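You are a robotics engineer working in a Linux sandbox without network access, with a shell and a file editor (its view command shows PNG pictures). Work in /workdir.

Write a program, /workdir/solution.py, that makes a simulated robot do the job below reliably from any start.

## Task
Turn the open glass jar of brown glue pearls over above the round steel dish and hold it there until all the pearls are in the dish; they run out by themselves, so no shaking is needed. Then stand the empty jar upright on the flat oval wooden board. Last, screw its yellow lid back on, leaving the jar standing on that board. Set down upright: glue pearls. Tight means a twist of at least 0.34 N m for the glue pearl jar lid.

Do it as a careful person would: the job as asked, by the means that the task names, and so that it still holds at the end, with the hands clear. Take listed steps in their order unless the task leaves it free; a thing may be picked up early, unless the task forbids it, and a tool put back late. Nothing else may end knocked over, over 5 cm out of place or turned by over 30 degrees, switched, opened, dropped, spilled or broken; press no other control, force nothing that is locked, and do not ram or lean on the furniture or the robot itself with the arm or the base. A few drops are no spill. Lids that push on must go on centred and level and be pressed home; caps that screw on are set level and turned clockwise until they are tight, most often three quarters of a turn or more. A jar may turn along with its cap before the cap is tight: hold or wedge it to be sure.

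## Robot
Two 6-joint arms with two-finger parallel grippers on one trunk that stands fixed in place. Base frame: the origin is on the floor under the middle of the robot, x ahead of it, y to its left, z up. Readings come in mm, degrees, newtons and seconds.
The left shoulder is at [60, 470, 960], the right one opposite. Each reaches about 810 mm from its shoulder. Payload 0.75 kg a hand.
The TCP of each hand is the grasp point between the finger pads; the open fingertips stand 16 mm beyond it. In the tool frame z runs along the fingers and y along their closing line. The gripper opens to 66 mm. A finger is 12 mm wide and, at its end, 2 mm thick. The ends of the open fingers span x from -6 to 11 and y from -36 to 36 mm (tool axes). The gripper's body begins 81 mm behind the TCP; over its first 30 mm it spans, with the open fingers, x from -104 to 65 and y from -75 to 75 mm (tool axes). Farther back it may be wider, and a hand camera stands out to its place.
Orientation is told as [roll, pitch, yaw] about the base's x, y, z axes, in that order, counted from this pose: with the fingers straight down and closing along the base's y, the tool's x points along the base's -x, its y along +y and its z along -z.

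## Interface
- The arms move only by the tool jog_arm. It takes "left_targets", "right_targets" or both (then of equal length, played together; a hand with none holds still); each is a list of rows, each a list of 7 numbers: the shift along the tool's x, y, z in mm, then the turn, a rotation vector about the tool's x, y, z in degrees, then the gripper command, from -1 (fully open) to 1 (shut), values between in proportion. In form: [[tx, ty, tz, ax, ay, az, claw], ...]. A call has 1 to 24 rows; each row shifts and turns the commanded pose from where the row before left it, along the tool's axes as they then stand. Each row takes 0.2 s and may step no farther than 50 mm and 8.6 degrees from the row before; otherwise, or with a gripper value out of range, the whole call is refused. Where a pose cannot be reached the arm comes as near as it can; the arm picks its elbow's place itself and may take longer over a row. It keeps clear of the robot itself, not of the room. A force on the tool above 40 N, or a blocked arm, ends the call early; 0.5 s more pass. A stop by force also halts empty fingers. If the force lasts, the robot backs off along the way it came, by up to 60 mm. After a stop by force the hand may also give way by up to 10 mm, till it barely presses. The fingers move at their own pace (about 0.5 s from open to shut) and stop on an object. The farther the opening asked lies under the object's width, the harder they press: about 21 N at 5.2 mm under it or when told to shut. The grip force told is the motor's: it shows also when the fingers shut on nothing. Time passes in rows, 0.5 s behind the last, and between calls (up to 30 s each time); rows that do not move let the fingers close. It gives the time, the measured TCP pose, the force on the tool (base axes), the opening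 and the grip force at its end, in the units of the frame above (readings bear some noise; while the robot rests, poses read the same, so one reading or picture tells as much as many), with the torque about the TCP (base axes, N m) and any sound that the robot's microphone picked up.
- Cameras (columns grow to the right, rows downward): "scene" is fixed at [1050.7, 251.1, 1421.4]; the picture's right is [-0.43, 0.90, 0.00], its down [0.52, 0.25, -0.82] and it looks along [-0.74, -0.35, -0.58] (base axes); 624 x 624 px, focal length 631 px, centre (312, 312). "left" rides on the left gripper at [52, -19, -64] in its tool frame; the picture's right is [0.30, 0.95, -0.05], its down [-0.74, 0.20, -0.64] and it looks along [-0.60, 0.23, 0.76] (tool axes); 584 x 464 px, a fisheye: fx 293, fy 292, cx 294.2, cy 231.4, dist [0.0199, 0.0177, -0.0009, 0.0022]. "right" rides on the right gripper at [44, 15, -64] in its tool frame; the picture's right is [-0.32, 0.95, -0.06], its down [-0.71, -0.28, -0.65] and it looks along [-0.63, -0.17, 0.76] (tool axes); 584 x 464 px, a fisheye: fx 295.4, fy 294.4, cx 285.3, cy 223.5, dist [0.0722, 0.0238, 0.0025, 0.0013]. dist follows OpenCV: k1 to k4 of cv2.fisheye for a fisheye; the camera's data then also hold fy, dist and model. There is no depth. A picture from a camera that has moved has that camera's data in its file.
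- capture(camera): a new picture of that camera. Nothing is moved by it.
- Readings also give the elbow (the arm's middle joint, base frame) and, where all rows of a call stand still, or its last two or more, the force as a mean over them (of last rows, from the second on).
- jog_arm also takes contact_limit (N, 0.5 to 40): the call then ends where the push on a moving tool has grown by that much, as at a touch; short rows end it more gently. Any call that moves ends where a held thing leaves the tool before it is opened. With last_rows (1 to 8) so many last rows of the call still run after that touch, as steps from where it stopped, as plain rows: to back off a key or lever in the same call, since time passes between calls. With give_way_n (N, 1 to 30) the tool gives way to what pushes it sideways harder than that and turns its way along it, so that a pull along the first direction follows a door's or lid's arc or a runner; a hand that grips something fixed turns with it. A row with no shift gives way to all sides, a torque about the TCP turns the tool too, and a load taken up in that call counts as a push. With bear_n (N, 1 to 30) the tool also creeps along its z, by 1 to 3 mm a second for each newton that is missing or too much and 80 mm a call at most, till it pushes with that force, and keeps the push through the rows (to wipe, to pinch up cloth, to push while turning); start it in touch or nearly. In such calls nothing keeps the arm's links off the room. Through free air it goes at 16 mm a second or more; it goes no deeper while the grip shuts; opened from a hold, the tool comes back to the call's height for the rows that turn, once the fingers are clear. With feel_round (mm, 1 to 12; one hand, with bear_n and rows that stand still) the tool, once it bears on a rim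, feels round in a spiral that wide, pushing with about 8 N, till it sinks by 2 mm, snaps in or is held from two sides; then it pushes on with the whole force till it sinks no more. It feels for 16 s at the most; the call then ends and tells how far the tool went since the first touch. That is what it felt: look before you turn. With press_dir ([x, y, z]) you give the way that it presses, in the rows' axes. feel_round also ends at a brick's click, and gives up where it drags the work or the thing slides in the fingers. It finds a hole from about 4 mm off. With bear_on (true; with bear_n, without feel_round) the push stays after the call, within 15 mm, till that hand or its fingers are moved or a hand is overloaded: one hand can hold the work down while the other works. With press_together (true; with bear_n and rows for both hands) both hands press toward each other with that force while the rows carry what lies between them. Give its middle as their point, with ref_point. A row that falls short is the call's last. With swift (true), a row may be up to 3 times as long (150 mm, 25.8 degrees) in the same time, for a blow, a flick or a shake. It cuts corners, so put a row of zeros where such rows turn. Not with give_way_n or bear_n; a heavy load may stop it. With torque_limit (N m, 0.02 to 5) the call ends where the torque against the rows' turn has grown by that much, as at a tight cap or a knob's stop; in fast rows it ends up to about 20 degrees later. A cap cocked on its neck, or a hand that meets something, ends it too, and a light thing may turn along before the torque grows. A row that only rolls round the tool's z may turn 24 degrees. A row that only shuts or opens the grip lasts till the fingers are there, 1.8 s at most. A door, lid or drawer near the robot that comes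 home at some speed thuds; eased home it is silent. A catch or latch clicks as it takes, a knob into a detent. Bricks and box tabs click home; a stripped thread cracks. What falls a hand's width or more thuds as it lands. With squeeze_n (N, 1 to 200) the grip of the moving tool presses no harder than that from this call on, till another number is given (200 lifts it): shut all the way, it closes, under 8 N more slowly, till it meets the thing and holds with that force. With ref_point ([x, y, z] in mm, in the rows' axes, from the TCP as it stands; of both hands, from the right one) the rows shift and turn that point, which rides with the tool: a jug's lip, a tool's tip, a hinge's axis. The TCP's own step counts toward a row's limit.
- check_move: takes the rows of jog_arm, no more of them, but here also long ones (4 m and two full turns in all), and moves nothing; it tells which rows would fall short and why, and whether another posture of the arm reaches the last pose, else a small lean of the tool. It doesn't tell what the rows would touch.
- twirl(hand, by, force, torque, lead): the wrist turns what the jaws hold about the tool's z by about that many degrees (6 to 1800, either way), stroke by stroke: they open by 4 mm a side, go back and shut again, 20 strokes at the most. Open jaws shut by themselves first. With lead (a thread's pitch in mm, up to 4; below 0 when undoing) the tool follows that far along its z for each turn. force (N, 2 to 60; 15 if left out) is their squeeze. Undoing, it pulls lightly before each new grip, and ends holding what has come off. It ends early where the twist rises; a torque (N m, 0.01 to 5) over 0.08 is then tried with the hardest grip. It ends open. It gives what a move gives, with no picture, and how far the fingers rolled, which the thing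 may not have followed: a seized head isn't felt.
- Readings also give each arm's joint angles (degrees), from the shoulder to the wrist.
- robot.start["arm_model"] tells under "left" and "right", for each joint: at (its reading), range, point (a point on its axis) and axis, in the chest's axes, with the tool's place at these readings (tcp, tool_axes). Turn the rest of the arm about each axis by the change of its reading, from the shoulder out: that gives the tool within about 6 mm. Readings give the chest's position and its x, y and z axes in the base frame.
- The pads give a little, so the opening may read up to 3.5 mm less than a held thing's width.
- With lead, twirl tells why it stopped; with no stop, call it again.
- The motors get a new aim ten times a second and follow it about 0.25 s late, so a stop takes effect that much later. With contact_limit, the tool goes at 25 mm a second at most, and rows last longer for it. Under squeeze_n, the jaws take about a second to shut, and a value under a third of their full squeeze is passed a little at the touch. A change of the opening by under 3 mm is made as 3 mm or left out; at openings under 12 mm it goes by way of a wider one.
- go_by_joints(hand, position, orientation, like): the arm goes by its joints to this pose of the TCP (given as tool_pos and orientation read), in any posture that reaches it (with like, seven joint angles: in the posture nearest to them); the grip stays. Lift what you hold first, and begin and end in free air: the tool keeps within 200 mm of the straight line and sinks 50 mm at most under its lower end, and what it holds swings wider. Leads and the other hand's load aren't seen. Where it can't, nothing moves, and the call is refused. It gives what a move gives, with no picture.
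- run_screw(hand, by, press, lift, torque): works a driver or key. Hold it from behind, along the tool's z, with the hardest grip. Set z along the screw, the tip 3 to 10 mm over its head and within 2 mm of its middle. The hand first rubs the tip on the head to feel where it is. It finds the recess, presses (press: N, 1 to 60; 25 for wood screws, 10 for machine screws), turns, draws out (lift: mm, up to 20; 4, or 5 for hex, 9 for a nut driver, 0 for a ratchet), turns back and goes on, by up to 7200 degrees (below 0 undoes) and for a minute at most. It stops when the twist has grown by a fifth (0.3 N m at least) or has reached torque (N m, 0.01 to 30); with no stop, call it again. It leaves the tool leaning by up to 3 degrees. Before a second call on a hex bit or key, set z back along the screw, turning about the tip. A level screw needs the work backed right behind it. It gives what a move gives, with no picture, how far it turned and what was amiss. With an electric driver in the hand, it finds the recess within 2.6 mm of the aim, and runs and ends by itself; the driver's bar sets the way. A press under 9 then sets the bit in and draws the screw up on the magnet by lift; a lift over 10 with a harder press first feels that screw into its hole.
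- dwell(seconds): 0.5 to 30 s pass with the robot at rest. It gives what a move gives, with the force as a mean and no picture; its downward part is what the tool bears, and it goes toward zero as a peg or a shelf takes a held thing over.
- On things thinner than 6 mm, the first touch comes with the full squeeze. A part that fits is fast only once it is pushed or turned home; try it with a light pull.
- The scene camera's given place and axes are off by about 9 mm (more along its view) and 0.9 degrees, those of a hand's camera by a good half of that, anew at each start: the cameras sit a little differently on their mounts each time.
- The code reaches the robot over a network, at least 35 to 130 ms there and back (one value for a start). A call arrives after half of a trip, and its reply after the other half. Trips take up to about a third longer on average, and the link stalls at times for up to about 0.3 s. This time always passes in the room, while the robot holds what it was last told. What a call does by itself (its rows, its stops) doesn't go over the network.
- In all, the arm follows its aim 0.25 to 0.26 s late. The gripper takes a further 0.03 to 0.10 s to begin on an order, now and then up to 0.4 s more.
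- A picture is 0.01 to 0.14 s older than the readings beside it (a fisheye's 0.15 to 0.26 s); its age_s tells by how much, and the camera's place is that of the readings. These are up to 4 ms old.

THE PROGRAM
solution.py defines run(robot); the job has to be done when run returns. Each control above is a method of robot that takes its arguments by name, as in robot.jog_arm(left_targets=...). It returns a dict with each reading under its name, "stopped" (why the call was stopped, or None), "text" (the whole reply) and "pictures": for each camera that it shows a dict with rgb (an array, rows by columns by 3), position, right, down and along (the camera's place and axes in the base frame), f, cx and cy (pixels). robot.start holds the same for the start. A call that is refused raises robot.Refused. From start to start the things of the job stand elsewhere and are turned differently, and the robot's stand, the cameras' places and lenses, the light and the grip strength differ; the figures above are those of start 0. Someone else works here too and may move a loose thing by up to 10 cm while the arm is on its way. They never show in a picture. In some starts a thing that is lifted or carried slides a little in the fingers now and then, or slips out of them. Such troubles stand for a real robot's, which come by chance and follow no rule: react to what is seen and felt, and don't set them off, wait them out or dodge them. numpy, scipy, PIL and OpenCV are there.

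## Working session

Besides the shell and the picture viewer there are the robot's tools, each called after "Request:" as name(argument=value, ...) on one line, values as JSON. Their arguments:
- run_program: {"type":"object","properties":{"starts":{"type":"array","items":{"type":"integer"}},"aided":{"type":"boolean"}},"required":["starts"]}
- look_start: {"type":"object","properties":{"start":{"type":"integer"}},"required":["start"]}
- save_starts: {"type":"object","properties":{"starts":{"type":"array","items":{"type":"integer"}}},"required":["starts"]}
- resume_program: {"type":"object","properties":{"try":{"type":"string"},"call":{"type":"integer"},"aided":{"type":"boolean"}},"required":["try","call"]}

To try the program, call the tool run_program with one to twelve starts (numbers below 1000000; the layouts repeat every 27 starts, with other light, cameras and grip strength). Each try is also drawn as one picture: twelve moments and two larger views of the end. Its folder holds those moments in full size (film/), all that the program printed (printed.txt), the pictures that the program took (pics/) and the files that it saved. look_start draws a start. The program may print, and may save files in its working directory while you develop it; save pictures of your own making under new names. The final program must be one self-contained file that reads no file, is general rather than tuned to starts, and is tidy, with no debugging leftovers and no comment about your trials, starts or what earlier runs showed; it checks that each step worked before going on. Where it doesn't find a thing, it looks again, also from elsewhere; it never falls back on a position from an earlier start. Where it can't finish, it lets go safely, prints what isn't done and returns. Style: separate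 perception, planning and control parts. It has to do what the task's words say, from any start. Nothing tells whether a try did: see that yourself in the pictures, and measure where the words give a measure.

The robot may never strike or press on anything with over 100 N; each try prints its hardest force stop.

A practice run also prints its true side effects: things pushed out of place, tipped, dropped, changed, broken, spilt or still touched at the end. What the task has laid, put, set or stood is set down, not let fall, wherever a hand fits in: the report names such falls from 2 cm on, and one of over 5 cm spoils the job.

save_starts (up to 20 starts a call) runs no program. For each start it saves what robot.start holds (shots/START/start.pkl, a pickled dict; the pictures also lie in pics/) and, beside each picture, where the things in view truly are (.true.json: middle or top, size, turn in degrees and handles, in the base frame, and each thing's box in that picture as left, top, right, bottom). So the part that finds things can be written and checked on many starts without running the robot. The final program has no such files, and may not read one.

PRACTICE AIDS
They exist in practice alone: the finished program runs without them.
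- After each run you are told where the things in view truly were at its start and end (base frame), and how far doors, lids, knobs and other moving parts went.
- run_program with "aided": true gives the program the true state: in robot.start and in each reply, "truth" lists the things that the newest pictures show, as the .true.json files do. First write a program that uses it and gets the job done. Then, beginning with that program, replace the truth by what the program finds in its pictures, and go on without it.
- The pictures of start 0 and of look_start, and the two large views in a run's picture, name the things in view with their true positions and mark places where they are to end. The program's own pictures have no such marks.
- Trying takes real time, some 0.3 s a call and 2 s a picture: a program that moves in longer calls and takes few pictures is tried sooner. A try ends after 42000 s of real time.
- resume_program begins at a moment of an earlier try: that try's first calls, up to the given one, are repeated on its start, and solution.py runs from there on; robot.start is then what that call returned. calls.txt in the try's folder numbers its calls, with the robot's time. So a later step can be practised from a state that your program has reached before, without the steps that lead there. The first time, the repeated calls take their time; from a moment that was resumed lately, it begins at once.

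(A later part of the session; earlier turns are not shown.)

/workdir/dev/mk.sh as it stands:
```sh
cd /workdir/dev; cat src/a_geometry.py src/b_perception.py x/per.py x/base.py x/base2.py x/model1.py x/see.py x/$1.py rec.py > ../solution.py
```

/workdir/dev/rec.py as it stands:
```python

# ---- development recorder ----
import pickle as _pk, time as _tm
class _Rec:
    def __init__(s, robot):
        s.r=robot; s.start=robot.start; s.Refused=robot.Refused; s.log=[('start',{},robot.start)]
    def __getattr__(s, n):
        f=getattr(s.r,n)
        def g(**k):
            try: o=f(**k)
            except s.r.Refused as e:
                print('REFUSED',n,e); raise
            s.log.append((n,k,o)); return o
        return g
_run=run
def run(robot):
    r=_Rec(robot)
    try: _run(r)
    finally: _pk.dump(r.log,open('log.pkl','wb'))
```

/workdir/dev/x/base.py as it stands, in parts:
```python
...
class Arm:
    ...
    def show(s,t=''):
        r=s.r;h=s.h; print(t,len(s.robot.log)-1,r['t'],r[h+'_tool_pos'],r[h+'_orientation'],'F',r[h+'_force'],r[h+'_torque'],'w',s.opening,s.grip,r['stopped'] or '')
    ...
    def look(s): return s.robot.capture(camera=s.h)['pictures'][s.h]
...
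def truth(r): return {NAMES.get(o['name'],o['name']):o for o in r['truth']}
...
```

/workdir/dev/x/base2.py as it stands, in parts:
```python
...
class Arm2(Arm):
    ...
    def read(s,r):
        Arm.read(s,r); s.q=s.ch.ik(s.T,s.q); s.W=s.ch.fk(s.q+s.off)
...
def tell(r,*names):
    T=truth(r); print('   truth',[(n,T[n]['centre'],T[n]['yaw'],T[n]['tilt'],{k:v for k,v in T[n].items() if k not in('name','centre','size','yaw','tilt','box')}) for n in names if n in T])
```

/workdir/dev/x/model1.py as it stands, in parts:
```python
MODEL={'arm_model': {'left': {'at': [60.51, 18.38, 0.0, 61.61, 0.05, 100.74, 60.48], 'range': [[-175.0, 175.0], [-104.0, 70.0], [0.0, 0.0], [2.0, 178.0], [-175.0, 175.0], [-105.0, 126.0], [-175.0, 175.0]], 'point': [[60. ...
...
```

```bash
cd /workdir/dev && cat x/per.py x/see.py x/model1.py x/e3.py x/e4.py; cat ../runs/008_start1/calls.txt; cat ../runs/008_start1/printed.txt | tail -60
```

```text
def locate(view,shape,place,extent=50,dzs=(-24,-16,-8,0,8,16,24),lean=4):
    C=[c for dz in dzs for c in candidates(view,shape,place[:3,3]+UP*dz,(extent,extent),1)]
    if not C: return None
    C.sort(key=lambda c:-c[0])
    return max((refine(view,shape,c[1],lean=lean) for c in C[:3]),key=lambda f:f.support)
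def see(A,shape,guess,lean=8):
    v=View(A.look(),A.W@np.array(MOUNT[A.h])); f=locate(v,shape,guess,extent=20,dzs=(-6,-3,0,3,6),lean=lean)
    f=refine(v,shape,v.place@f.seen,lean=lean,reaches=(8,4,2,1.5)); W=v.place@f.seen
    print('see',shape.name,round(f.support,2),apply(W,UP*shape.high[2]),np.degrees(W[:2,2]),'in hand',apply(inv(A.W)@W,UP*shape.high[2])); return W
MODEL={'arm_model': {'left': {'at': [60.51, 18.38, 0.0, 61.61, 0.05, 100.74, 60.48], 'range': [[-175.0, 175.0], [-104.0, 70.0], [0.0, 0.0], [2.0, 178.0], [-175.0, 175.0], [-105.0, 126.0], [-175.0, 175.0]], 'point': [[60.0, 470.0, -48.1], [60.0, 470.0, 0.0], [60.0, 470.0, 0.0], [134.4, 338.5, 265.9], [231.3, 167.0, 300.7], [279.8, 81.3, 318.1], [279.1, 82.4, 213.3]], 'axis': [[0.0, 0.0, -1.0], [0.8704, 0.4923, 0.0], [0.0, 0.0, 0.0], [0.8704, 0.4923, 0.0], [-0.4848, 0.8572, -0.1739], [0.8705, 0.4922, -0.0009], [0.0071, -0.0106, 0.9999]], 'slides': [False, False, False, False, False, False, False], 'tcp': [278.5, 83.4, 118.4], 'tool_axes': [[-1.0, -0.0001, 0.0063], [-0.0001, 0.9999, 0.0106], [-0.0063, 0.0106, -0.9999]]}, 'right': {'at': [59.71, 11.7, 0.0, 62.53, -0.01, 106.56, 59.67], 'range': [[-175.0, 175.0], [-104.0, 70.0], [0.0, 0.0], [2.0, 178.0], [-175.0, 175.0], [-105.0, 126.0], [-175.0, 175.0]], 'point': [[60.0, -470.0, -48.0], [60.0, -470.0, 0.0], [60.0, -470.0, 0.0], [120.1, -367.1, 281.7], [217.1, -200.9, 336.1], [265.7, -117.8, 363.2], [265.0, -119.1, 258.5]], 'axis': [[0.0, 0.0, 1.0], [-0.8635, 0.5043, 0.0], [0.0, 0.0, 0.0], [-0.8635, 0.5043, 0.0], [0.4853, 0.831, 0.2718], [-0.8635, 0.5043, -0.0001], [-0.0069, -0.0119, -0.9999]], 'slides': [False, False, False, False, False, False, False], 'tcp': [264.4, -120.2, 163.5], 'tool_axes': [[-1.0, 0.0001, 0.0061], [0.0, 0.9999, -0.0119], [-0.0061, -0.0119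, -0.9999]]}}, 'chest position': [0.1, -0.0, 960.1]}
MOUNT={'left': [[0.2191677152482657, -0.7768499385059068, -0.5903132097761526, 53.58046708354828], [0.975288704381805, 0.19172197709720037, 0.1097935635782016, -9.68429158299812], [0.02788289257080813, -0.5997890100204485, 0.7996722377077843, -67.7030598674938], [0.0, 0.0, 0.0, 1.0]], 'right': [[-0.22993450708674842, -0.7705502636176678, -0.5944597662495886, 45.94294574227495], [0.9706692955995117, -0.22565433936742943, -0.08295322600716952, 10.829433625859373], [-0.07022279566580708, -0.5960976517009527, 0.7998352009042163, -69.7156311923315], [0.0, 0.0, 0.0, 1.0]]}
def run(robot):
    T=truth(robot.start); jar=np.array(T['jar']['centre']); dish=np.array(T['dish']['centre']); zt=T['jar']['foot_top_z'][0]
    J,L=Arm2(robot,'right',1,MODEL),Arm2(robot,'left',1,MODEL)
    L.to(pose([350,330,1050],DOWN))
    yaw=radial(J,jar)+30; th=26
    R=side(yaw,th); G=pose(np.r_[jar[:2],zt+94],R)@pose([-3,0,-6]); jarT=pose(np.r_[jar[:2],zt]); H=inv(G)@jarT
    fw=turn([0,0,yaw])[:,0]
    J.swing(pose([0,0,100]-fw*30)@G); J.exact(pose(-fw*30)@G); J.exact(G,mm=6); J.look(); J.show()
    J.jaws(1,3); J.show(); J.look(); tell(robot.capture(camera='scene'),'jar')
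    J.to(pose([0,0,55])@G,mm=8); J.show(); J.look(); tell(J.r,'jar')
    yaw=radial(J,dish)+35
    def at(rho):
        R=side(yaw,np.interp(rho,[0,100,180],[th,th,8]))@turn([0,0,-rho]); m=(H@pose([0,0,98]))[:3,3]; n=R@H[:3,2]; tau=np.degrees(np.arccos(np.clip(n[2],-1,1)))
        h=np.interp(tau,[0,20,45,60,90,120,150],[116,120,100,82,56,52,50])
        return pose(np.r_[dish[:2]-10*n[:2],zt+36+h]-R@m,R),tau
    J.to(at(0)[0],mm=15); J.show(); print(J.q)
    last=0
    for rho in(60,80,100,120,140,160,180):
        J.follow([at(r)[0] for r in range(last+4,rho+1,4)]); last=rho; J.read(robot.dwell(seconds=1.5)); J.show(f'rho {rho} tau {at(rho)[1]:.0f}'); J.look(); tell(robot.capture(camera='scene'),'jar')
    J.read(robot.dwell(seconds=5)); J.look(); tell(robot.capture(camera='scene'),'jar','dish'); print(J.q)
    J.follow([at(r)[0] for r in range(174,-1,-6)]); J.show(); J.look(); tell(robot.capture(camera='scene'),'jar')
    print({k for n,_,r in robot.log for k in r if not k.startswith(('left','right'))})
def run(robot):
    T=truth(robot.capture(camera='scene')); jar=np.array(T['jar']['centre']); board=np.array(T['board']['centre']); lid=np.array(T['lid']['centre']); zt=T['board']['foot_top_z'][0]
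    J,L=Arm2(robot,'right',1,MODEL),Arm2(robot,'left',1,MODEL)
    W=see(J,JAR,pose(jar-UP*49)); W[:3,:3]=turn_onto(UP,W[:3,2])@turn(UP*bearing(J.W[:3,2])); H=inv(J.W)@W
    yaw=radial(J,board)+30; B=pose(np.r_[board[:2],zt+22],turn(UP*yaw)); G=B@inv(H)
    J.to(raised(G,40)); J.exact(raised(G,10)); tell(J.r,'jar')
    for d in(6,3,0,-3,-6):
        J.to(raised(G,d)); J.show(f'{d} {J.W[2,3]-G[2,3]:.1f}'); tell(J.r,'jar')
    J.to(raised(J.W,0.5)); J.show()
    J.jaws(-1); tell(J.r,'jar'); J.to(pose(-B[:3,0]*45+UP*10)@J.W,mm=10); tell(J.r,'jar'); J.to(pose(-B[:3,0]*150+UP*80)@J.W)
    RL=turn(UP*radial(L,lid))@DOWN; P=pose(np.r_[lid[:2],zt]); grasp=pose(UP*21.5,RL)@pose([-1,0,0])
    L.exact(raised(P@grasp,30)); P=pose(see(L,LID,P,lean=.5)[:3,3])
    L.exact(P@grasp@pose([15,0,0]),mm=8); L.exact(P@grasp,mm=5); see(L,LID,P,lean=.5); L.jaws(1,3); L.show(); tell(L.r,'lid')
    L.to(raised(L.W,140),mm=12); W=see(L,LID,L.W@inv(grasp)); tell(L.r,'lid')
    T=truth(robot.capture(camera='scene')); jar=np.array(T['jar']['centre']); RL=turn(UP*radial(L,jar))@DOWN; h=(inv(L.W)@W)[:3,3]
    G=pose(jar+UP*49,RL)@pose(-h); L.to(raised(G,25)); L.exact(raised(G,20)); see(L,JAR,pose(jar-UP*49),lean=.5); tell(L.r,'lid','jar')
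    L.exact(raised(G,4),tol=.8); see(L,JAR,pose(jar-UP*49),lean=.5); tell(L.r,'lid','jar')
    for d in(1,-2,-5,-8,-11,-14):
        L.to(raised(G,d)); L.show(f'{d} {L.W[:3,3]-G[:3,3]}'); tell(L.r,'lid','jar')
    L.look(); robot.capture(camera='scene')
1 3.2 s jog_arm
2 8.4 s jog_arm
3 10.2 s jog_arm
4 11.1 s jog_arm
5 12.1 s jog_arm
6 13.0 s jog_arm
7 14.6 s jog_arm
8 15.4 s jog_arm
9 16.2 s jog_arm
10 16.3 s capture
11 17.7 s jog_arm
12 17.8 s capture
13 17.9 s capture
14 20.0 s jog_arm
15 20.1 s capture
16 22.5 s jog_arm
17 26.1 s jog_arm
18 28.2 s dwell
19 28.3 s capture
20 28.4 s capture
21 30.1 s jog_arm
22 32.2 s dwell
23 32.2 s capture
24 32.4 s capture
25 34.0 s jog_arm
26 36.1 s dwell
27 36.2 s capture
28 36.3 s capture
29 37.9 s jog_arm
30 40.0 s dwell
31 40.1 s capture
32 40.2 s capture
33 41.9 s jog_arm
34 44.0 s dwell
35 44.0 s capture
36 44.2 s capture
37 45.8 s jog_arm
38 47.9 s dwell
39 48.0 s capture
40 48.1 s capture
41 49.9 s jog_arm
42 52.0 s dwell
43 52.1 s capture
44 52.2 s capture
45 57.8 s dwell
46 57.9 s capture
47 58.0 s capture
48 63.5 s jog_arm
49 65.3 s jog_arm
50 65.4 s capture
51 65.5 s capture
52 69.4 s jog_arm
53 70.4 s jog_arm
54 71.2 s jog_arm
55 72.0 s jog_arm
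56 72.9 s jog_arm
57 73.7 s jog_arm
58 74.5 s jog_arm
59 75.3 s jog_arm
60 76.1 s jog_arm
61 77.1 s jog_arm
62 77.9 s jog_arm
63 78.8 s jog_arm
64 79.6 s jog_arm
65 80.4 s jog_arm
66 81.6 s jog_arm
67 83.2 s jog_arm
68 85.6 s jog_arm
69 88.6 s jog_arm
70 89.4 s jog_arm
71 90.2 s jog_arm
72 90.3 s capture
73 92.0 s jog_arm
74 92.8 s jog_arm
75 93.7 s jog_arm
76 94.6 s jog_arm
77 95.4 s jog_arm
78 96.2 s jog_arm
79 97.0 s jog_arm
80 97.8 s jog_arm
81 98.8 s jog_arm
82 100.0 s jog_arm
83 100.8 s jog_arm
84 100.9 s capture
85 102.4 s jog_arm
86 105.4 s jog_arm
87 105.5 s capture
88 105.7 s capture
89 108.4 s jog_arm
90 109.2 s jog_arm
91 110.0 s jog_arm
92 110.9 s jog_arm
93 111.7 s jog_arm
94 112.6 s jog_arm
95 113.5 s jog_arm
96 114.3 s jog_arm
97 115.2 s jog_arm
98 116.0 s jog_arm
99 116.1 s capture
100 117.0 s jog_arm
101 117.8 s jog_arm
102 117.9 s capture
103 118.8 s jog_arm
104 119.6 s jog_arm
105 120.4 s jog_arm
106 121.2 s jog_arm
107 122.0 s jog_arm
108 122.8 s jog_arm
109 122.9 s capture
110 123.0 s capture
see jar 0.76 [ 458.05 -232.95  929.25] [ 0.85 -3.14] in hand [-11.95  -0.15  13.43]
exact 6 [-0.35  0.64 -0.49] [ 0.   -0.31  0.47]
   truth [('jar', [451.0, 79.0, 878.0], 10.0, 6, {'foot_top_z': [824.0, 932.0]})]
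6 7.9 11 76.1 [443.3, 74.6, 921.5] [11.8, 59.1, -82.1] F [10.9, 10.0, -1.2] [-0.09, 0.09, 0.48] w 52.8 21.0 
   truth [('jar', [454.0, 78.0, 876.0], 9.0, 6, {'foot_top_z': [822.0, 930.0]})]
3 7.6 12 77.1 [441.0, 75.3, 921.2] [11.6, 59.9, -81.9] F [5.0, 5.6, -0.8] [-0.01, -0.18, -0.43] w 52.8 20.8 
   truth [('jar', [451.0, 79.0, 876.0], 9.0, 7, {'foot_top_z': [821.0, 930.0]})]
0 4.4 13 77.9 [439.9, 74.1, 918.0] [11.7, 59.3, -81.4] F [-16.7, -16.0, 1.7] [0.04, -0.1, -0.49] w 52.8 21.1 
   truth [('jar', [450.0, 78.0, 872.0], 9.0, 6, {'foot_top_z': [818.0, 926.0]})]
-3 2.7 14 78.8 [442.0, 77.5, 916.3] [11.7, 59.6, -81.6] F [-13.5, -16.6, 4.3] [-0.16, 0.23, 0.5] w 53.2 20.8 
   truth [('jar', [452.0, 80.0, 871.0], 9.0, 5, {'foot_top_z': [818.0, 924.0]})]
-6 2.9 15 79.6 [442.6, 78.1, 916.5] [12.1, 60.5, -81.4] F [4.9, 6.2, 8.5] [-0.06, 0.12, 0.08] w 52.8 21.0 
   truth [('jar', [453.0, 81.0, 871.0], 9.0, 5, {'foot_top_z': [818.0, 924.0]})]
 16 80.4 [442.5, 78.0, 916.4] [12.1, 60.7, -81.4] F [8.5, 8.6, 6.4] [-0.07, 0.16, 0.09] w 52.8 20.7 
   truth [('jar', [455.0, 85.0, 869.0], 9.0, 0, {'foot_top_z': [820.0, 918.0]})]
   truth [('jar', [455.0, 85.0, 869.0], 9.0, 0, {'foot_top_z': [820.0, 918.0]})]
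exact 2 [-0.2   0.28 -0.19] [ 0.45  0.11 -0.34]
see lid 0.96 [417.73 260.25 813.59] [-0.23  0.62] in hand [ 2.39  2.3  35.75]
exact 7 [-0.1  -2.72  1.1 ] [-0.3   0.11  0.06]
exact 1 [-0.11 -0.44  0.58] [0.01 0.27 0.14]
see lid 1.0 [418.08 259.61 813.85] [-0.    0.55] in hand [0.6  0.18 7.32]
 36 102.4 [419.4, 259.2, 819.5] [0.5, 0.8, -32.7] F [-7.6, 5.7, 2.0] [-0.26, -0.3, 0.02] w 59.7 21.7 
   truth [('lid', [419.0, 258.0, 806.0], -53.0, 0, {'foot_top_z': [798.0, 813.0]})]
see lid 0.99 [416.56 261.12 950.8 ] [0.46 0.45] in hand [0.42 0.25 7.  ]
   truth [('lid', [416.0, 259.0, 943.0], -53.0, 0, {'foot_top_z': [935.0, 951.0]})]
exact 7 [ 0.2   1.62 -2.42] [ 0.36 -0.02  0.07]
see jar 0.35 [456.4   87.2  912.68] [-0.18  0.09] in hand [-0.26  1.24 44.41]
   truth [('lid', [452.0, 85.0, 941.0], -66.0, 0, {'foot_top_z': [934.0, 949.0]}), ('jar', [455.0, 85.0, 869.0], 9.0, 0, {'foot_top_z': [820.0, 918.0]})]
exact 1 [-0.21 -0.48  0.6 ] [-0.07 -0.16  0.03]
see jar 0.9 [455.33  84.31 936.66] [0.36 0.14] in hand [-0.14  0.41  7.45]
   truth [('lid', [452.0, 83.0, 928.0], -66.0, 1, {'foot_top_z': [921.0, 936.0]}), ('jar', [455.0, 85.0, 869.0], 9.0, 0, {'foot_top_z': [820.0, 918.0]})]
1 [ 0.09 -0.67  3.81] 54 118.8 [453.6, 83.4, 940.7] [1.0, 0.5, -45.8] F [12.4, -12.7, 4.3] [0.17, 0.31, 0.03] w 59.7 22.2 
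   truth [('lid', [452.0, 82.0, 927.0], -66.0, 1, {'foot_top_z': [919.0, 935.0]}), ('jar', [455.0, 85.0, 869.0], 9.0, 0, {'foot_top_z': [820.0, 918.0]})]
-2 [ 0.79 -0.87  1.32] 55 119.6 [454.3, 83.2, 938.2] [1.0, 0.2, -45.5] F [14.3, -15.6, 13.7] [0.45, 0.24, -0.05] w 59.7 22.5 
   truth [('lid', [453.0, 82.0, 925.0], -66.0, 0, {'foot_top_z': [918.0, 933.0]}), ('jar', [455.0, 85.0, 869.0], 9.0, 0, {'foot_top_z': [820.0, 918.0]})]
-5 [ 0.88 -0.76  1.33] 56 120.4 [454.4, 83.3, 938.2] [0.8, 0.0, -45.4] F [10.7, -11.3, 15.7] [0.39, -0.08, 0.05] w 59.7 21.7 
   truth [('lid', [453.0, 82.0, 925.0], -66.0, 0, {'foot_top_z': [918.0, 933.0]}), ('jar', [455.0, 85.0, 869.0], 9.0, 0, {'foot_top_z': [820.0, 918.0]})]
-8 [ 1.27 -0.55  1.23] 57 121.2 [454.8, 83.5, 938.1] [0.9, -0.3, -45.7] F [-0.2, -0.9, 15.5] [0.12, -0.06, 0.03] w 59.7 22.3 
   truth [('lid', [453.0, 82.0, 925.0], -66.0, 0, {'foot_top_z': [918.0, 933.0]}), ('jar', [455.0, 85.0, 869.0], 9.0, 0, {'foot_top_z': [820.0, 918.0]})]
-11 [ 0.84 -0.53 -0.79] 58 122.0 [454.4, 83.5, 936.1] [1.2, -0.7, -45.5] F [13.5, -12.8, 25.5] [0.41, 0.11, 0.02] w 59.7 22.1 
   truth [('lid', [453.0, 82.0, 924.0], -66.0, 3, {'foot_top_z': [915.0, 934.0]}), ('jar', [455.0, 85.0, 869.0], 9.0, 0, {'foot_top_z': [820.0, 918.0]})]
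-14 [ 0.75 -0.53 -1.08] 59 122.8 [454.3, 83.5, 935.8] [1.0, -0.7, -45.6] F [-13.6, 11.7, 22.2] [0.01, -0.68, 0.03] w 59.7 21.7 
   truth [('lid', [453.0, 82.0, 924.0], -66.0, 3, {'foot_top_z': [915.0, 934.0]}), ('jar', [455.0, 85.0, 869.0], 9.0, 0, {'foot_top_z': [820.0, 918.0]})]
```

```bash
cd /workdir/dev && cat > x/e5.py <<'E'
def run(robot):
    L=Arm2(robot,'left',1,MODEL) if 'left_tool_pos' in robot.start else None
    if L is None:
        robot.start=robot.dwell(seconds=.5); L=Arm2(robot,'left',1,MODEL)
    L.show(); 
    r=robot.jog_arm(left_targets=[[0,0,0,0,0,0,1]]*4,bear_n=10,feel_round=6); L.read(r); print(r['text']); L.show(); tell(robot.capture(camera='scene'),'lid','jar'); L.look()
    r=robot.twirl(hand='left',by=720,force=20,torque=0.45,lead=3); L.read(r); print(r['text']); L.show(); tell(robot.capture(camera='scene'),'lid','jar'); L.look()
E
sh mk.sh e5
```

```text
(no output)
```

Request:
resume_program(try="008_start1", call=101, aided=true)

```text
start 1: the program ran to its end; ended at 149 s after 6 calls; force stops 0; side effects: none; picture: runs/009_start1/film.png
truly, at the start (base frame, mm): glue pearl jar middle [336.0, -169.0, 847.0], turned 7.0 degrees; screw dish middle [458.0, -232.0, 816.0], turned 113.0 degrees; oval beech plaque middle [453.0, 75.0, 809.0], turned 111.0 degrees; glue pearl jar lid middle [418.0, 257.0, 805.0], turned -52.0 degrees; turner wax stick middle [566.0, -13.0, 808.0], turned 142.0 degrees
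truly, at the end (base frame, mm): glue pearl jar middle [444.0, 77.0, 869.0], turned -68.0 degrees; screw dish middle [458.0, -232.0, 816.0], turned 113.0 degrees; oval beech plaque middle [453.0, 75.0, 809.0], turned 111.0 degrees; glue pearl jar lid middle [444.0, 77.0, 916.0], turned 145.0 degrees; turner wax stick middle [566.0, -13.0, 808.0], turned 142.0 degrees; crepe rubber cleaning stick middle [625.0, 268.0, 815.0], turned 96.0 degrees
entation: [1.4, -2.1, -45.8]
left_force: [-0.5, 1.7, 1.4]
left_mean force: [16.47, -15.8, 8.5]
left_torque: [-0.36, 0.04, -0.03]
left_opening: 59.7
left_grasp_force: 22.5
left_joint angles: [44.9, 42.9, 0.0, 49.1, -1.4, 86.0, -0.8]
left_elbow: [235.0, 294.9, 1139.1]
right_tool_pos: [422.2, -120.2, 996.9]
right_orientation: [10.8, 59.9, -82.3]
right_force: [-4.3, -1.1, -0.7]
right_mean force: [13.97, 9.25, -3.36]
right_torque: [0.05, -0.1, -0.19]
right_opening: 66.1
right_grasp_force: 0.2
right_joint angles: [26.9, 13.2, 0.0, 105.3, 73.9, 50.5, 69.6]
right_elbow: [173.1, -413.1, 1238.2]
left joints allow a turn about the tool's z of: [170.0, -170.0]
the left tool went since the first touch: [0.7, -1.1, -7.2]
chest position: [-0.0, -0.0, 960.1]
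chest axes: [[1.0, 0.0, 0.0001], [0.0, 1.0, 0.0], [-0.0001, 0.0, 1.0]]
stopped in row 4 (left hand): it sank and bears again, or is held from two sides; the commanded pose is now the measured one
 1 121.8 [455.9, 81.4, 929.6] [1.4, -2.1, -45.8] F [-0.5, 1.7, 1.4] [-0.36, 0.04, -0.03] w 59.7 22.5 stopped in row 4 (left hand): it sank and bears again, or is held from two sides; the commanded pose is now the measured one
   truth [('lid', [455.0, 80.0, 917.0], -67.0, 1, {'foot_top_z': [909.0, 926.0]}), ('jar', [456.0, 80.0, 869.0], 7.0, 1, {'foot_top_z': [819.0, 919.0]})]
t: 148.8
left_tool_pos: [450.8, 82.2, 968.0]
left_orientation: [0.3, 2.4, 174.8]
left_force: [-10.9, 12.0, -7.4]
left_torque: [-0.35, -0.23, -0.02]
left_opening: 66.1
left_grasp_force: 0.0
left_joint angles: [45.3, 41.7, 0.0, 43.8, -1.4, 92.4, -140.0]
left_elbow: [232.1, 296.8, 1144.0]
right_tool_pos: [422.3, -120.3, 996.9]
right_orientation: [10.8, 59.9, -82.2]
right_force: [-3.8, -1.1, -1.3]
right_torque: [0.03, -0.09, -0.18]
right_opening: 66.1
right_grasp_force: 0.0
right_joint angles: [26.9, 13.2, 0.0, 105.3, 73.9, 50.5, 69.6]
right_elbow: [173.1, -413.1, 1238.2]
chest position: [0.1, -0.0, 960.1]
chest axes: [[1.0, 0.0, 0.0], [0.0, 1.0, 0.0], [0.0, 0.0, 1.0]]
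stopped: the force on the tool changed by as much as was asked; the commanded pose is now the measured one
fingers rolled: 150.0
strokes: 2
 4 148.8 [450.8, 82.2, 968.0] [0.3, 2.4, 174.8] F [-10.9, 12.0, -7.4] [-0.35, -0.23, -0.02] w 66.1 0.0 the force on the tool changed by as much as was asked; the commanded pose is now the measured one
   truth [('lid', [444.0, 77.0, 916.0], 145.0, 0, {'foot_top_z': [909.0, 924.0]}), ('jar', [444.0, 77.0, 869.0], -68.0, 0, {'foot_top_z': [820.0, 918.0]})]
```

```bash
cd /workdir/runs/009_start1 && cat printed.txt | head -20; ls . film pics; tail -8 calls.txt
```

```text
 0 117.7 [454.1, 83.9, 941.1] [1.1, 0.4, -45.3] F [20.9, -19.6, 2.7] [0.19, 0.32, 0.02] w 59.7 22.1 
t: 121.8
left_tool_pos: [455.9, 81.4, 929.6]
left_orientation: [1.4, -2.1, -45.8]
left_force: [-0.5, 1.7, 1.4]
left_mean force: [16.47, -15.8, 8.5]
left_torque: [-0.36, 0.04, -0.03]
left_opening: 59.7
left_grasp_force: 22.5
left_joint angles: [44.9, 42.9, 0.0, 49.1, -1.4, 86.0, -0.8]
left_elbow: [235.0, 294.9, 1139.1]
right_tool_pos: [422.2, -120.2, 996.9]
right_orientation: [10.8, 59.9, -82.3]
right_force: [-4.3, -1.1, -0.7]
right_mean force: [13.97, 9.25, -3.36]
right_torque: [0.05, -0.1, -0.19]
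right_opening: 66.1
right_grasp_force: 0.2
right_joint angles: [26.9, 13.2, 0.0, 105.3, 73.9, 50.5, 69.6]
right_elbow: [173.1, -413.1, 1238.2]
.:
calls.txt
film
film.png
log.pkl
pics
printed.txt
solution.py

film:
00_63s.png
01_69s.png
02_75s.png
03_86s.png
04_92s.png
05_98s.png
06_105s.png
07_112s.png
08_118s.png
09_149s.png
10_149s.png
11_149s.png

pics:
125_scene.json
125_scene.png
126_left.json
126_left.png
129_scene.json
129_scene.png
130_left.json
130_left.png
100 116.9 s jog_arm
101 117.7 s jog_arm
102 121.8 s jog_arm
103 121.8 s capture
104 122.0 s capture
105 148.8 s twirl
106 148.9 s capture
107 149.0 s capture
```

View /workdir/runs/009_start1/film.png

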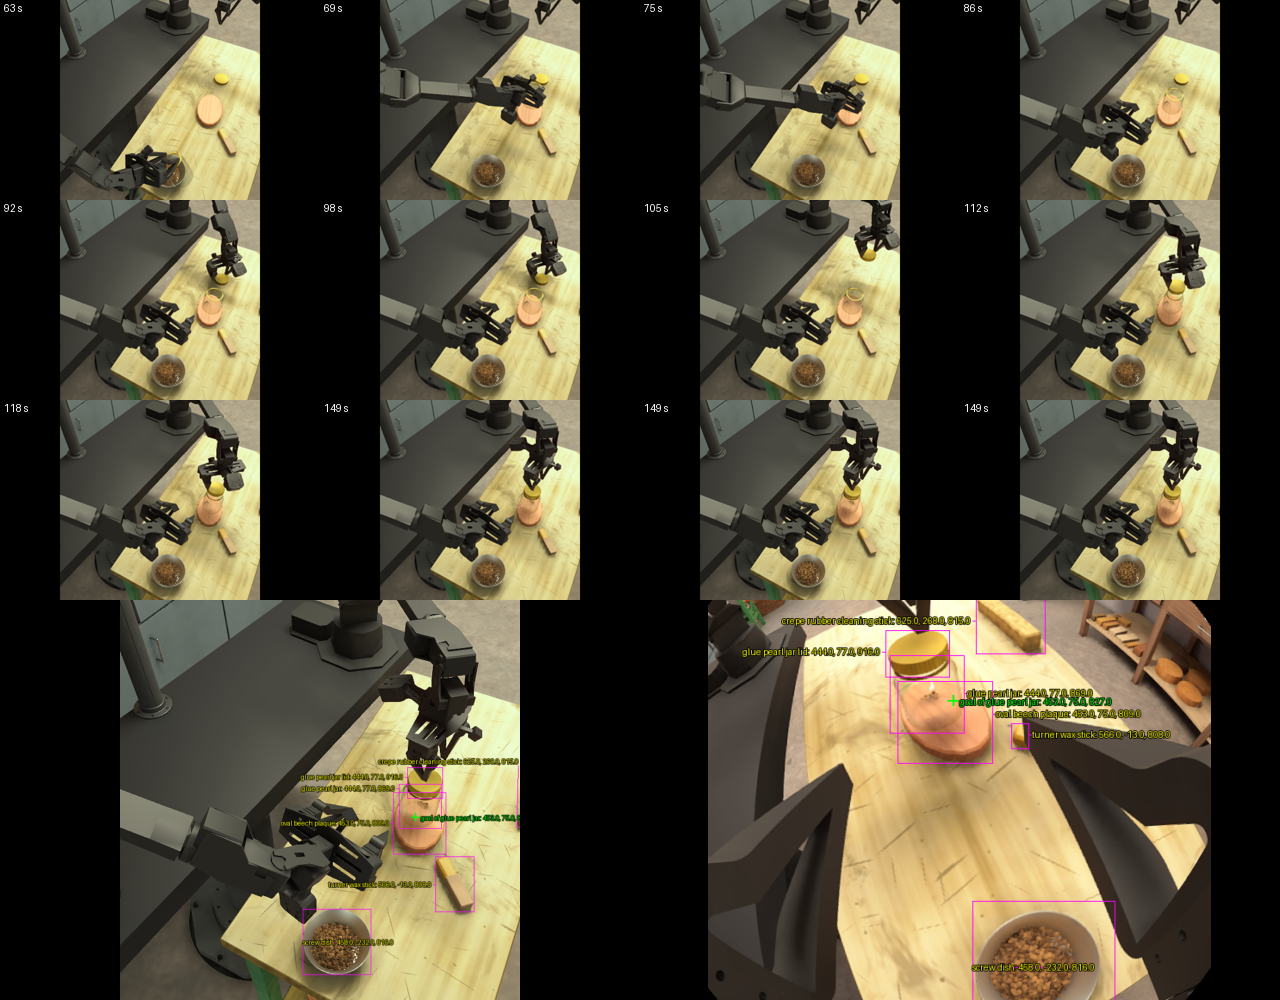

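```bash
cd /workdir/dev && cat pics.py montage.py; ls ../runs; ls ../runs/007_start1/pics ../runs/006_start1/pics ../runs/008_start1/pics; cat x/e2.py
```

```text
from geo import *
from montage import montage
# usage: cols scale run:idx,idx ...   (idx = capture number; 'all')
ims=[];lab=[]
sc=float(sys.argv[2])
for a in sys.argv[3:]:
    run,ix=a.split(':'); C=captures(loadlog(run))
    for j in (range(len(C)) if ix=='all' else map(int,ix.split(','))):
        i,c,p,r,_=C[j]; ims.append(cv2.resize(p['rgb'][-464:,:584,::-1],None,fx=sc,fy=sc,interpolation=cv2.INTER_AREA if sc<1 else cv2.INTER_CUBIC)); lab.append(f'{run} #{j} call {i}')
cv2.imwrite('../tmp/m.jpg',montage(ims,int(sys.argv[1]),None,lab))
import sys, cv2, numpy as np
def montage(ims, cols, size=None, labels=None):
    out=[]
    for i,im in enumerate(ims):
        if size: im=cv2.resize(im,size,interpolation=cv2.INTER_AREA if size[0]<im.shape[1] else cv2.INTER_CUBIC)
        im=im.copy()
        if labels: 
            cv2.putText(im,str(labels[i]),(4,16),0,0.55,(0,0,0),3); cv2.putText(im,str(labels[i]),(4,16),0,0.55,(0,255,0),1)
        out.append(im)
    H=max(i.shape[0] for i in out); W=max(i.shape[1] for i in out)
    out=[np.pad(i,((0,H-i.shape[0]),(0,W-i.shape[1]),(0,0))) for i in out]
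    while len(out)%cols: out.append(np.zeros_like(out[0]))
    return np.vstack([np.hstack(out[i:i+cols]) for i in range(0,len(out),cols)])
if __name__=='__main__':
    o=sys.argv[1]; cols=int(sys.argv[2]); sc=float(sys.argv[3]); fs=sys.argv[4:]
    ims=[cv2.imread(f) for f in fs]
    ims=[cv2.resize(i,None,fx=sc,fy=sc,interpolation=cv2.INTER_AREA if sc<1 else cv2.INTER_CUBIC) for i in ims]
    cv2.imwrite(o,montage(ims,cols,None,[f[-26:] for f in fs]))
003_start0
004_start0
005_start0
005_start1
005_start2
005_start7
006_start1
007_start1
008_start1
009_start1
../runs/006_start1/pics:
000_left.json
000_left.png
000_right.json
000_right.png
000_scene.json
000_scene.png

../runs/007_start1/pics:
000_left.json
000_left.png
000_right.json
000_right.png
000_scene.json
000_scene.png
012_right.json
012_right.png
014_right.json
014_right.png
015_scene.json
015_scene.png
017_right.json
017_right.png
022_right.json
022_right.png
023_scene.json
023_scene.png
026_right.json
026_right.png
027_scene.json
027_scene.png
030_right.json
030_right.png
031_scene.json
031_scene.png
034_right.json
034_right.png
035_scene.json
035_scene.png
038_right.json
038_right.png
039_scene.json
039_scene.png
042_right.json
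042_right.png
043_scene.json
043_scene.png
046_right.json
046_right.png
047_scene.json
047_scene.png
050_right.json
050_right.png
051_scene.json
051_scene.png
055_right.json
055_right.png
056_scene.json
056_scene.png

../runs/008_start1/pics:
061_scene.json
061_scene.png
062_right.json
062_right.png
087_left.json
087_left.png
101_left.json
101_left.png
105_left.json
105_left.png
106_scene.json
106_scene.png
118_left.json
118_left.png
122_left.json
122_left.png
129_left.json
129_left.png
130_scene.json
130_scene.png
def run(robot):
    A=Arm(robot,'left'); G=pose([420,150,950],turn([0,0,-40])@DOWN); A.line(G)
    def lag(): return A.ch.ik(A.aim,A.q)-A.ch.ik(A.T,A.q)
    print('after move',lag())
    for i in range(3): A.play([A.aim]); print(lag())
    for name,d in (('all',np.array([.06,.15,-.1,.1,.1,.1])),):
        q=A.ch.ik(A.aim,A.q); qc0=q.copy()
        for sgn,n in((1,10),(-1,22),(1,22)):
            for i in range(n):
                q=q+sgn*d; A.play([A.ch.fk(q)]); print(q-qc0,A.ch.ik(A.T,A.q)-qc0)
    print('vertical')
    for dz in [-2]*8:
        G=pose([0,0,dz])@A.aim; A.play([G]); print(G[:3,3],A.T[:3,3],lag())
```

```bash
cd /workdir/dev && python3 montage.py ../tmp/m.jpg 3 0.9 ../runs/007_start1/pics/{012,014,034,042,050,055}_right.png
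```

```text
(no output)
```

View /workdir/tmp/m.jpg

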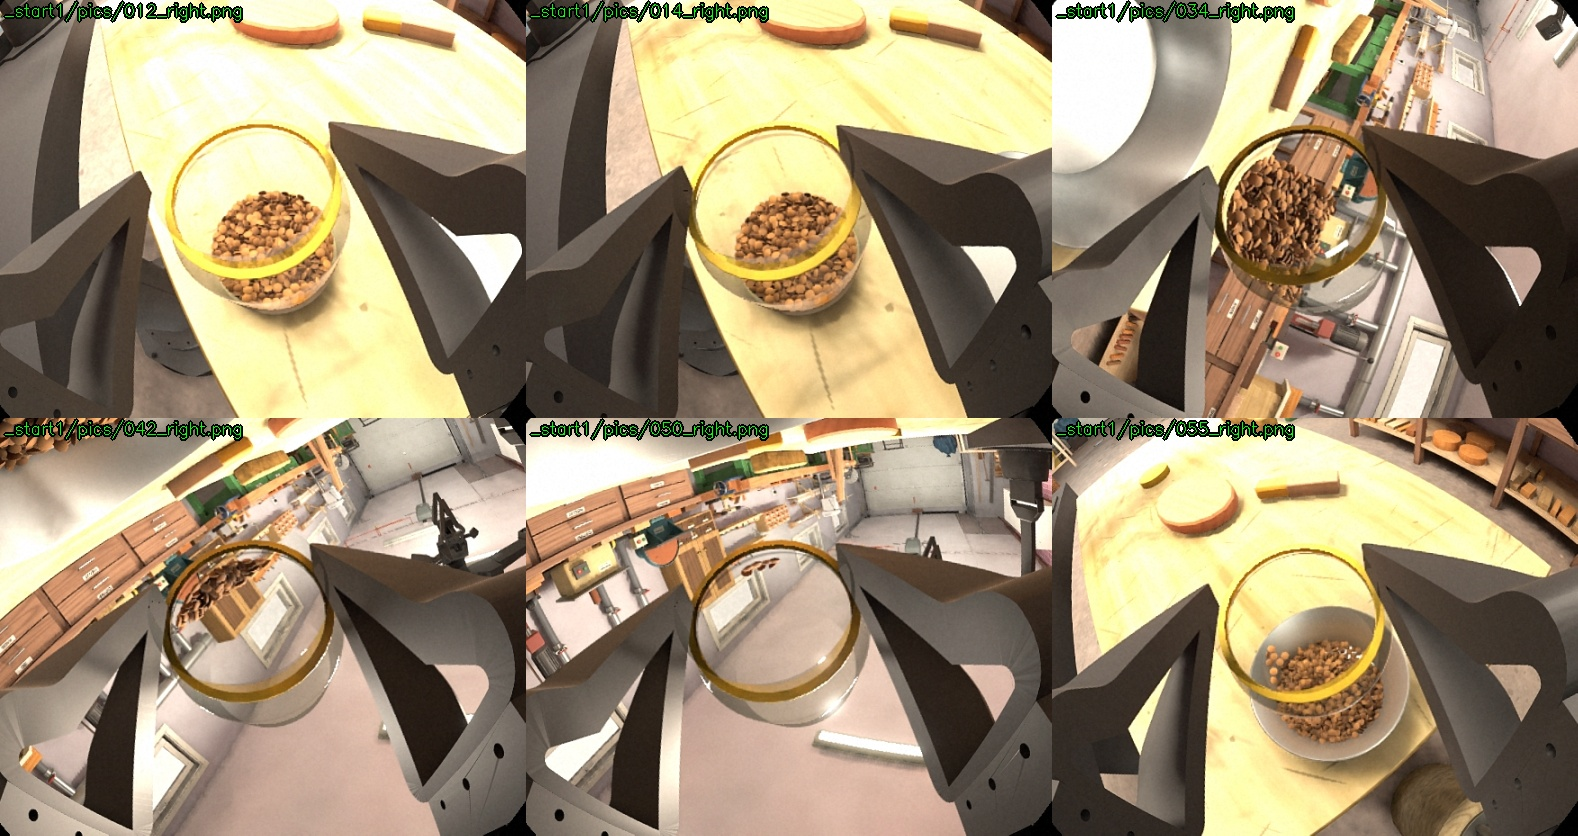

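```bash
cd /workdir/dev && cat > x/e6.py <<'E'
def run(robot):
    L=Arm2(robot,'left',1,MODEL)
    def jog(rows,**k):
        r=robot.jog_arm(left_targets=rows,**k); L.read(r); T=truth(r); print(r['t'],r['left_tool_pos'],r['left_orientation'],r['left_force'],r['left_torque'],L.opening,(r['stopped'] or '')[:70],'|',[(T[n]['centre'],T[n]['yaw'],T[n]['tilt']) for n in('lid','jar')],(T['lid']['yaw']-T['jar']['yaw'])%360); return r
    robot.capture(camera='scene')
    for i in range(5): jog([[0,0,0,0,0,10,1]]*3,bear_n=22)
    jog([[0,0,0,0,0,0,-1]]+[[0,0,0,0,0,-20,-1]]*14)
    jog([[0,0,0,0,0,0,1]])
    for i in range(9): jog([[0,0,0,0,0,10,1]]*3,bear_n=22)
E
sh mk.sh e6
```

```text
(no output)
```

Request:
resume_program(try="009_start1", call=102, aided=true)

```text
start 1: the program ran to its end; ended at 144 s after 17 calls; force stops 0; side effects: pearl jar is still touched; picture: runs/010_start1/film.png
truly, at the start (base frame, mm): glue pearl jar middle [336.0, -169.0, 847.0], turned 7.0 degrees; screw dish middle [458.0, -232.0, 816.0], turned 113.0 degrees; oval beech plaque middle [453.0, 75.0, 809.0], turned 111.0 degrees; glue pearl jar lid middle [418.0, 257.0, 805.0], turned -52.0 degrees; turner wax stick middle [566.0, -13.0, 808.0], turned 142.0 degrees
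truly, at the end (base frame, mm): glue pearl jar middle [453.0, 63.0, 875.0], turned 9.0 degrees; screw dish middle [458.0, -232.0, 816.0], turned 113.0 degrees; oval beech plaque middle [453.0, 74.0, 809.0], turned 111.0 degrees; glue pearl jar lid middle [470.0, 63.0, 918.0], turned 159.0 degrees; turner wax stick middle [566.0, -13.0, 808.0], turned 142.0 degrees; crepe rubber cleaning stick middle [625.0, 268.0, 815.0], turned 96.0 degrees
4.3 [458.6, 75.9, 926.4] [4.8, -1.7, -105.3] [10.6, -12.2, 20.1] [0.27, 0.86, 0.09] 60.0  | [([458.0, 74.0, 917.0], -127.0, 1), ([459.0, 74.0, 869.0], -10.0, 1)] 243.0
125.5 [459.6, 75.5, 925.0] [5.3, 1.1, -135.0] [9.3, -10.9, 24.1] [0.38, 0.58, 0.12] 60.0  | [([459.0, 74.0, 916.0], -157.0, 0), ([459.0, 74.0, 869.0], -11.0, 0)] 214.0
126.7 [460.5, 75.0, 923.8] [4.5, 3.9, -165.1] [1.1, -2.9, 22.6] [0.0, 0.1, 0.08] 60.0  | [([460.0, 73.0, 916.0], 172.0, 0), ([460.0, 73.0, 869.0], -11.0, 0)] 183.0
127.9 [461.3, 75.1, 922.0] [1.9, 5.8, 164.9] [2.1, -5.0, 27.9] [0.26, 0.24, 0.1] 59.3  | [([460.0, 73.0, 915.0], 141.0, 0), ([460.0, 73.0, 869.0], -12.0, 0)] 153.0
131.8 [464.0, 83.1, 907.7] [-4.3, 1.3, 84.0] [-8.7, 10.6, 14.3] [0.02, 0.32, -0.1] 66.1  | [([463.0, 80.0, 917.0], 59.0, 4), ([465.0, 83.0, 871.0], -93.0, 4)] 152.0
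132.8 [464.0, 82.7, 907.7] [-4.3, 1.4, 84.2] [3.5, -1.0, 17.8] [0.46, 0.55, -0.15] 65.7  | [([463.0, 80.0, 917.0], 60.0, 4), ([465.0, 82.0, 871.0], -93.0, 4)] 153.0
134.0 [464.5, 77.6, 907.4] [-5.6, -0.4, 54.9] [-0.8, 0.0, 22.6] [0.6, 0.65, 0.03] 65.7  | [([463.0, 76.0, 917.0], 30.0, 3), ([466.0, 75.0, 870.0], -122.0, 3)] 152.0
135.2 [458.5, 71.4, 905.9] [-4.9, -2.8, 24.9] [3.3, -7.3, 26.9] [0.79, 0.51, 0.29] 66.1  | [([459.0, 68.0, 916.0], 1.0, 0), ([459.0, 68.0, 869.0], -152.0, 0)] 153.0
136.5 [463.9, 72.6, 906.6] [-3.4, -5.7, -4.2] [-12.5, 10.3, 16.2] [-0.64, -0.33, 0.3] 65.7  | [([464.0, 69.0, 916.0], -27.0, 0), ([464.0, 69.0, 869.0], -179.0, 0)] 152.0
137.8 [466.4, 72.7, 905.0] [-0.1, -7.1, -34.5] [-9.1, 7.1, 20.8] [-0.2, -0.14, 0.29] 65.4  | [([468.0, 68.0, 916.0], -51.0, 0), ([468.0, 68.0, 869.0], 157.0, 0)] 152.0
139.0 [461.8, 64.4, 904.1] [2.9, -7.2, -65.0] [0.7, -5.3, 25.3] [-0.07, 0.6, 0.17] 66.1  | [([462.0, 58.0, 916.0], -79.0, 2), ([464.0, 58.0, 870.0], 129.0, 2)] 152.0
140.2 [455.0, 59.1, 904.6] [5.4, -5.2, -95.2] [-5.3, -5.0, 30.2] [-0.46, 0.75, 0.26] 66.1  | [([453.0, 54.0, 917.0], -109.0, 5), ([455.0, 51.0, 871.0], 99.0, 5)] 152.0
141.4 [450.4, 58.4, 905.1] [6.5, -1.9, -125.8] [-2.4, -8.1, 31.3] [-0.1, 0.92, 0.21] 66.1  | [([448.0, 55.0, 918.0], -139.0, 7), ([448.0, 49.0, 872.0], 69.0, 7)] 152.0
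142.6 [457.5, 66.5, 906.7] [6.1, 2.7, -155.8] [-12.7, 9.0, 20.0] [-0.17, 0.34, 0.03] 66.1  | [([459.0, 65.0, 919.0], -170.0, 15), ([450.0, 58.0, 874.0], 38.0, 15)] 152.0
143.8 [463.9, 66.2, 906.9] [4.5, 6.6, 174.8] [2.2, -5.4, 27.2] [-0.13, 0.45, 0.05] 66.1  | [([469.0, 63.0, 918.0], 159.0, 21), ([453.0, 63.0, 875.0], 9.0, 21)] 150.0
```

```bash
cd /workdir/runs && cat $(ls -d 0* | tail -1)/printed.txt
```

```text
123.1 [456.3, 77.1, 929.4] [2.5, -3.0, -75.1] [11.4, -12.3, 17.8] [0.19, 0.84, 0.08] 59.7  | [([455.0, 75.0, 917.0], -96.0, 2), ([457.0, 75.0, 870.0], -5.0, 2)] 269.0
124.3 [458.6, 75.9, 926.4] [4.8, -1.7, -105.3] [10.6, -12.2, 20.1] [0.27, 0.86, 0.09] 60.0  | [([458.0, 74.0, 917.0], -127.0, 1), ([459.0, 74.0, 869.0], -10.0, 1)] 243.0
125.5 [459.6, 75.5, 925.0] [5.3, 1.1, -135.0] [9.3, -10.9, 24.1] [0.38, 0.58, 0.12] 60.0  | [([459.0, 74.0, 916.0], -157.0, 0), ([459.0, 74.0, 869.0], -11.0, 0)] 214.0
126.7 [460.5, 75.0, 923.8] [4.5, 3.9, -165.1] [1.1, -2.9, 22.6] [0.0, 0.1, 0.08] 60.0  | [([460.0, 73.0, 916.0], 172.0, 0), ([460.0, 73.0, 869.0], -11.0, 0)] 183.0
127.9 [461.3, 75.1, 922.0] [1.9, 5.8, 164.9] [2.1, -5.0, 27.9] [0.26, 0.24, 0.1] 59.3  | [([460.0, 73.0, 915.0], 141.0, 0), ([460.0, 73.0, 869.0], -12.0, 0)] 153.0
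131.8 [464.0, 83.1, 907.7] [-4.3, 1.3, 84.0] [-8.7, 10.6, 14.3] [0.02, 0.32, -0.1] 66.1  | [([463.0, 80.0, 917.0], 59.0, 4), ([465.0, 83.0, 871.0], -93.0, 4)] 152.0
132.8 [464.0, 82.7, 907.7] [-4.3, 1.4, 84.2] [3.5, -1.0, 17.8] [0.46, 0.55, -0.15] 65.7  | [([463.0, 80.0, 917.0], 60.0, 4), ([465.0, 82.0, 871.0], -93.0, 4)] 153.0
134.0 [464.5, 77.6, 907.4] [-5.6, -0.4, 54.9] [-0.8, 0.0, 22.6] [0.6, 0.65, 0.03] 65.7  | [([463.0, 76.0, 917.0], 30.0, 3), ([466.0, 75.0, 870.0], -122.0, 3)] 152.0
135.2 [458.5, 71.4, 905.9] [-4.9, -2.8, 24.9] [3.3, -7.3, 26.9] [0.79, 0.51, 0.29] 66.1  | [([459.0, 68.0, 916.0], 1.0, 0), ([459.0, 68.0, 869.0], -152.0, 0)] 153.0
136.5 [463.9, 72.6, 906.6] [-3.4, -5.7, -4.2] [-12.5, 10.3, 16.2] [-0.64, -0.33, 0.3] 65.7  | [([464.0, 69.0, 916.0], -27.0, 0), ([464.0, 69.0, 869.0], -179.0, 0)] 152.0
137.8 [466.4, 72.7, 905.0] [-0.1, -7.1, -34.5] [-9.1, 7.1, 20.8] [-0.2, -0.14, 0.29] 65.4  | [([468.0, 68.0, 916.0], -51.0, 0), ([468.0, 68.0, 869.0], 157.0, 0)] 152.0
139.0 [461.8, 64.4, 904.1] [2.9, -7.2, -65.0] [0.7, -5.3, 25.3] [-0.07, 0.6, 0.17] 66.1  | [([462.0, 58.0, 916.0], -79.0, 2), ([464.0, 58.0, 870.0], 129.0, 2)] 152.0
140.2 [455.0, 59.1, 904.6] [5.4, -5.2, -95.2] [-5.3, -5.0, 30.2] [-0.46, 0.75, 0.26] 66.1  | [([453.0, 54.0, 917.0], -109.0, 5), ([455.0, 51.0, 871.0], 99.0, 5)] 152.0
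141.4 [450.4, 58.4, 905.1] [6.5, -1.9, -125.8] [-2.4, -8.1, 31.3] [-0.1, 0.92, 0.21] 66.1  | [([448.0, 55.0, 918.0], -139.0, 7), ([448.0, 49.0, 872.0], 69.0, 7)] 152.0
142.6 [457.5, 66.5, 906.7] [6.1, 2.7, -155.8] [-12.7, 9.0, 20.0] [-0.17, 0.34, 0.03] 66.1  | [([459.0, 65.0, 919.0], -170.0, 15), ([450.0, 58.0, 874.0], 38.0, 15)] 152.0
143.8 [463.9, 66.2, 906.9] [4.5, 6.6, 174.8] [2.2, -5.4, 27.2] [-0.13, 0.45, 0.05] 66.1  | [([469.0, 63.0, 918.0], 159.0, 21), ([453.0, 63.0, 875.0], 9.0, 21)] 150.0
```

```bash
cd /workdir/dev && python3 -c "
import cv2,numpy as np
a=cv2.imread('../runs/009_start1/pics/129_scene.png'); b=cv2.imread('../runs/009_start1/pics/125_scene.png')
f=lambda im:cv2.resize((255*(im/255.)**0.6).astype(np.uint8),None,fx=2.2,fy=2.2,interpolation=cv2.INTER_CUBIC)
cv2.imwrite('../tmp/m.jpg',np.hstack([f(a[80:480,230:600]),f(b[80:480,380:620])]))"
```

```text
(no output)
```

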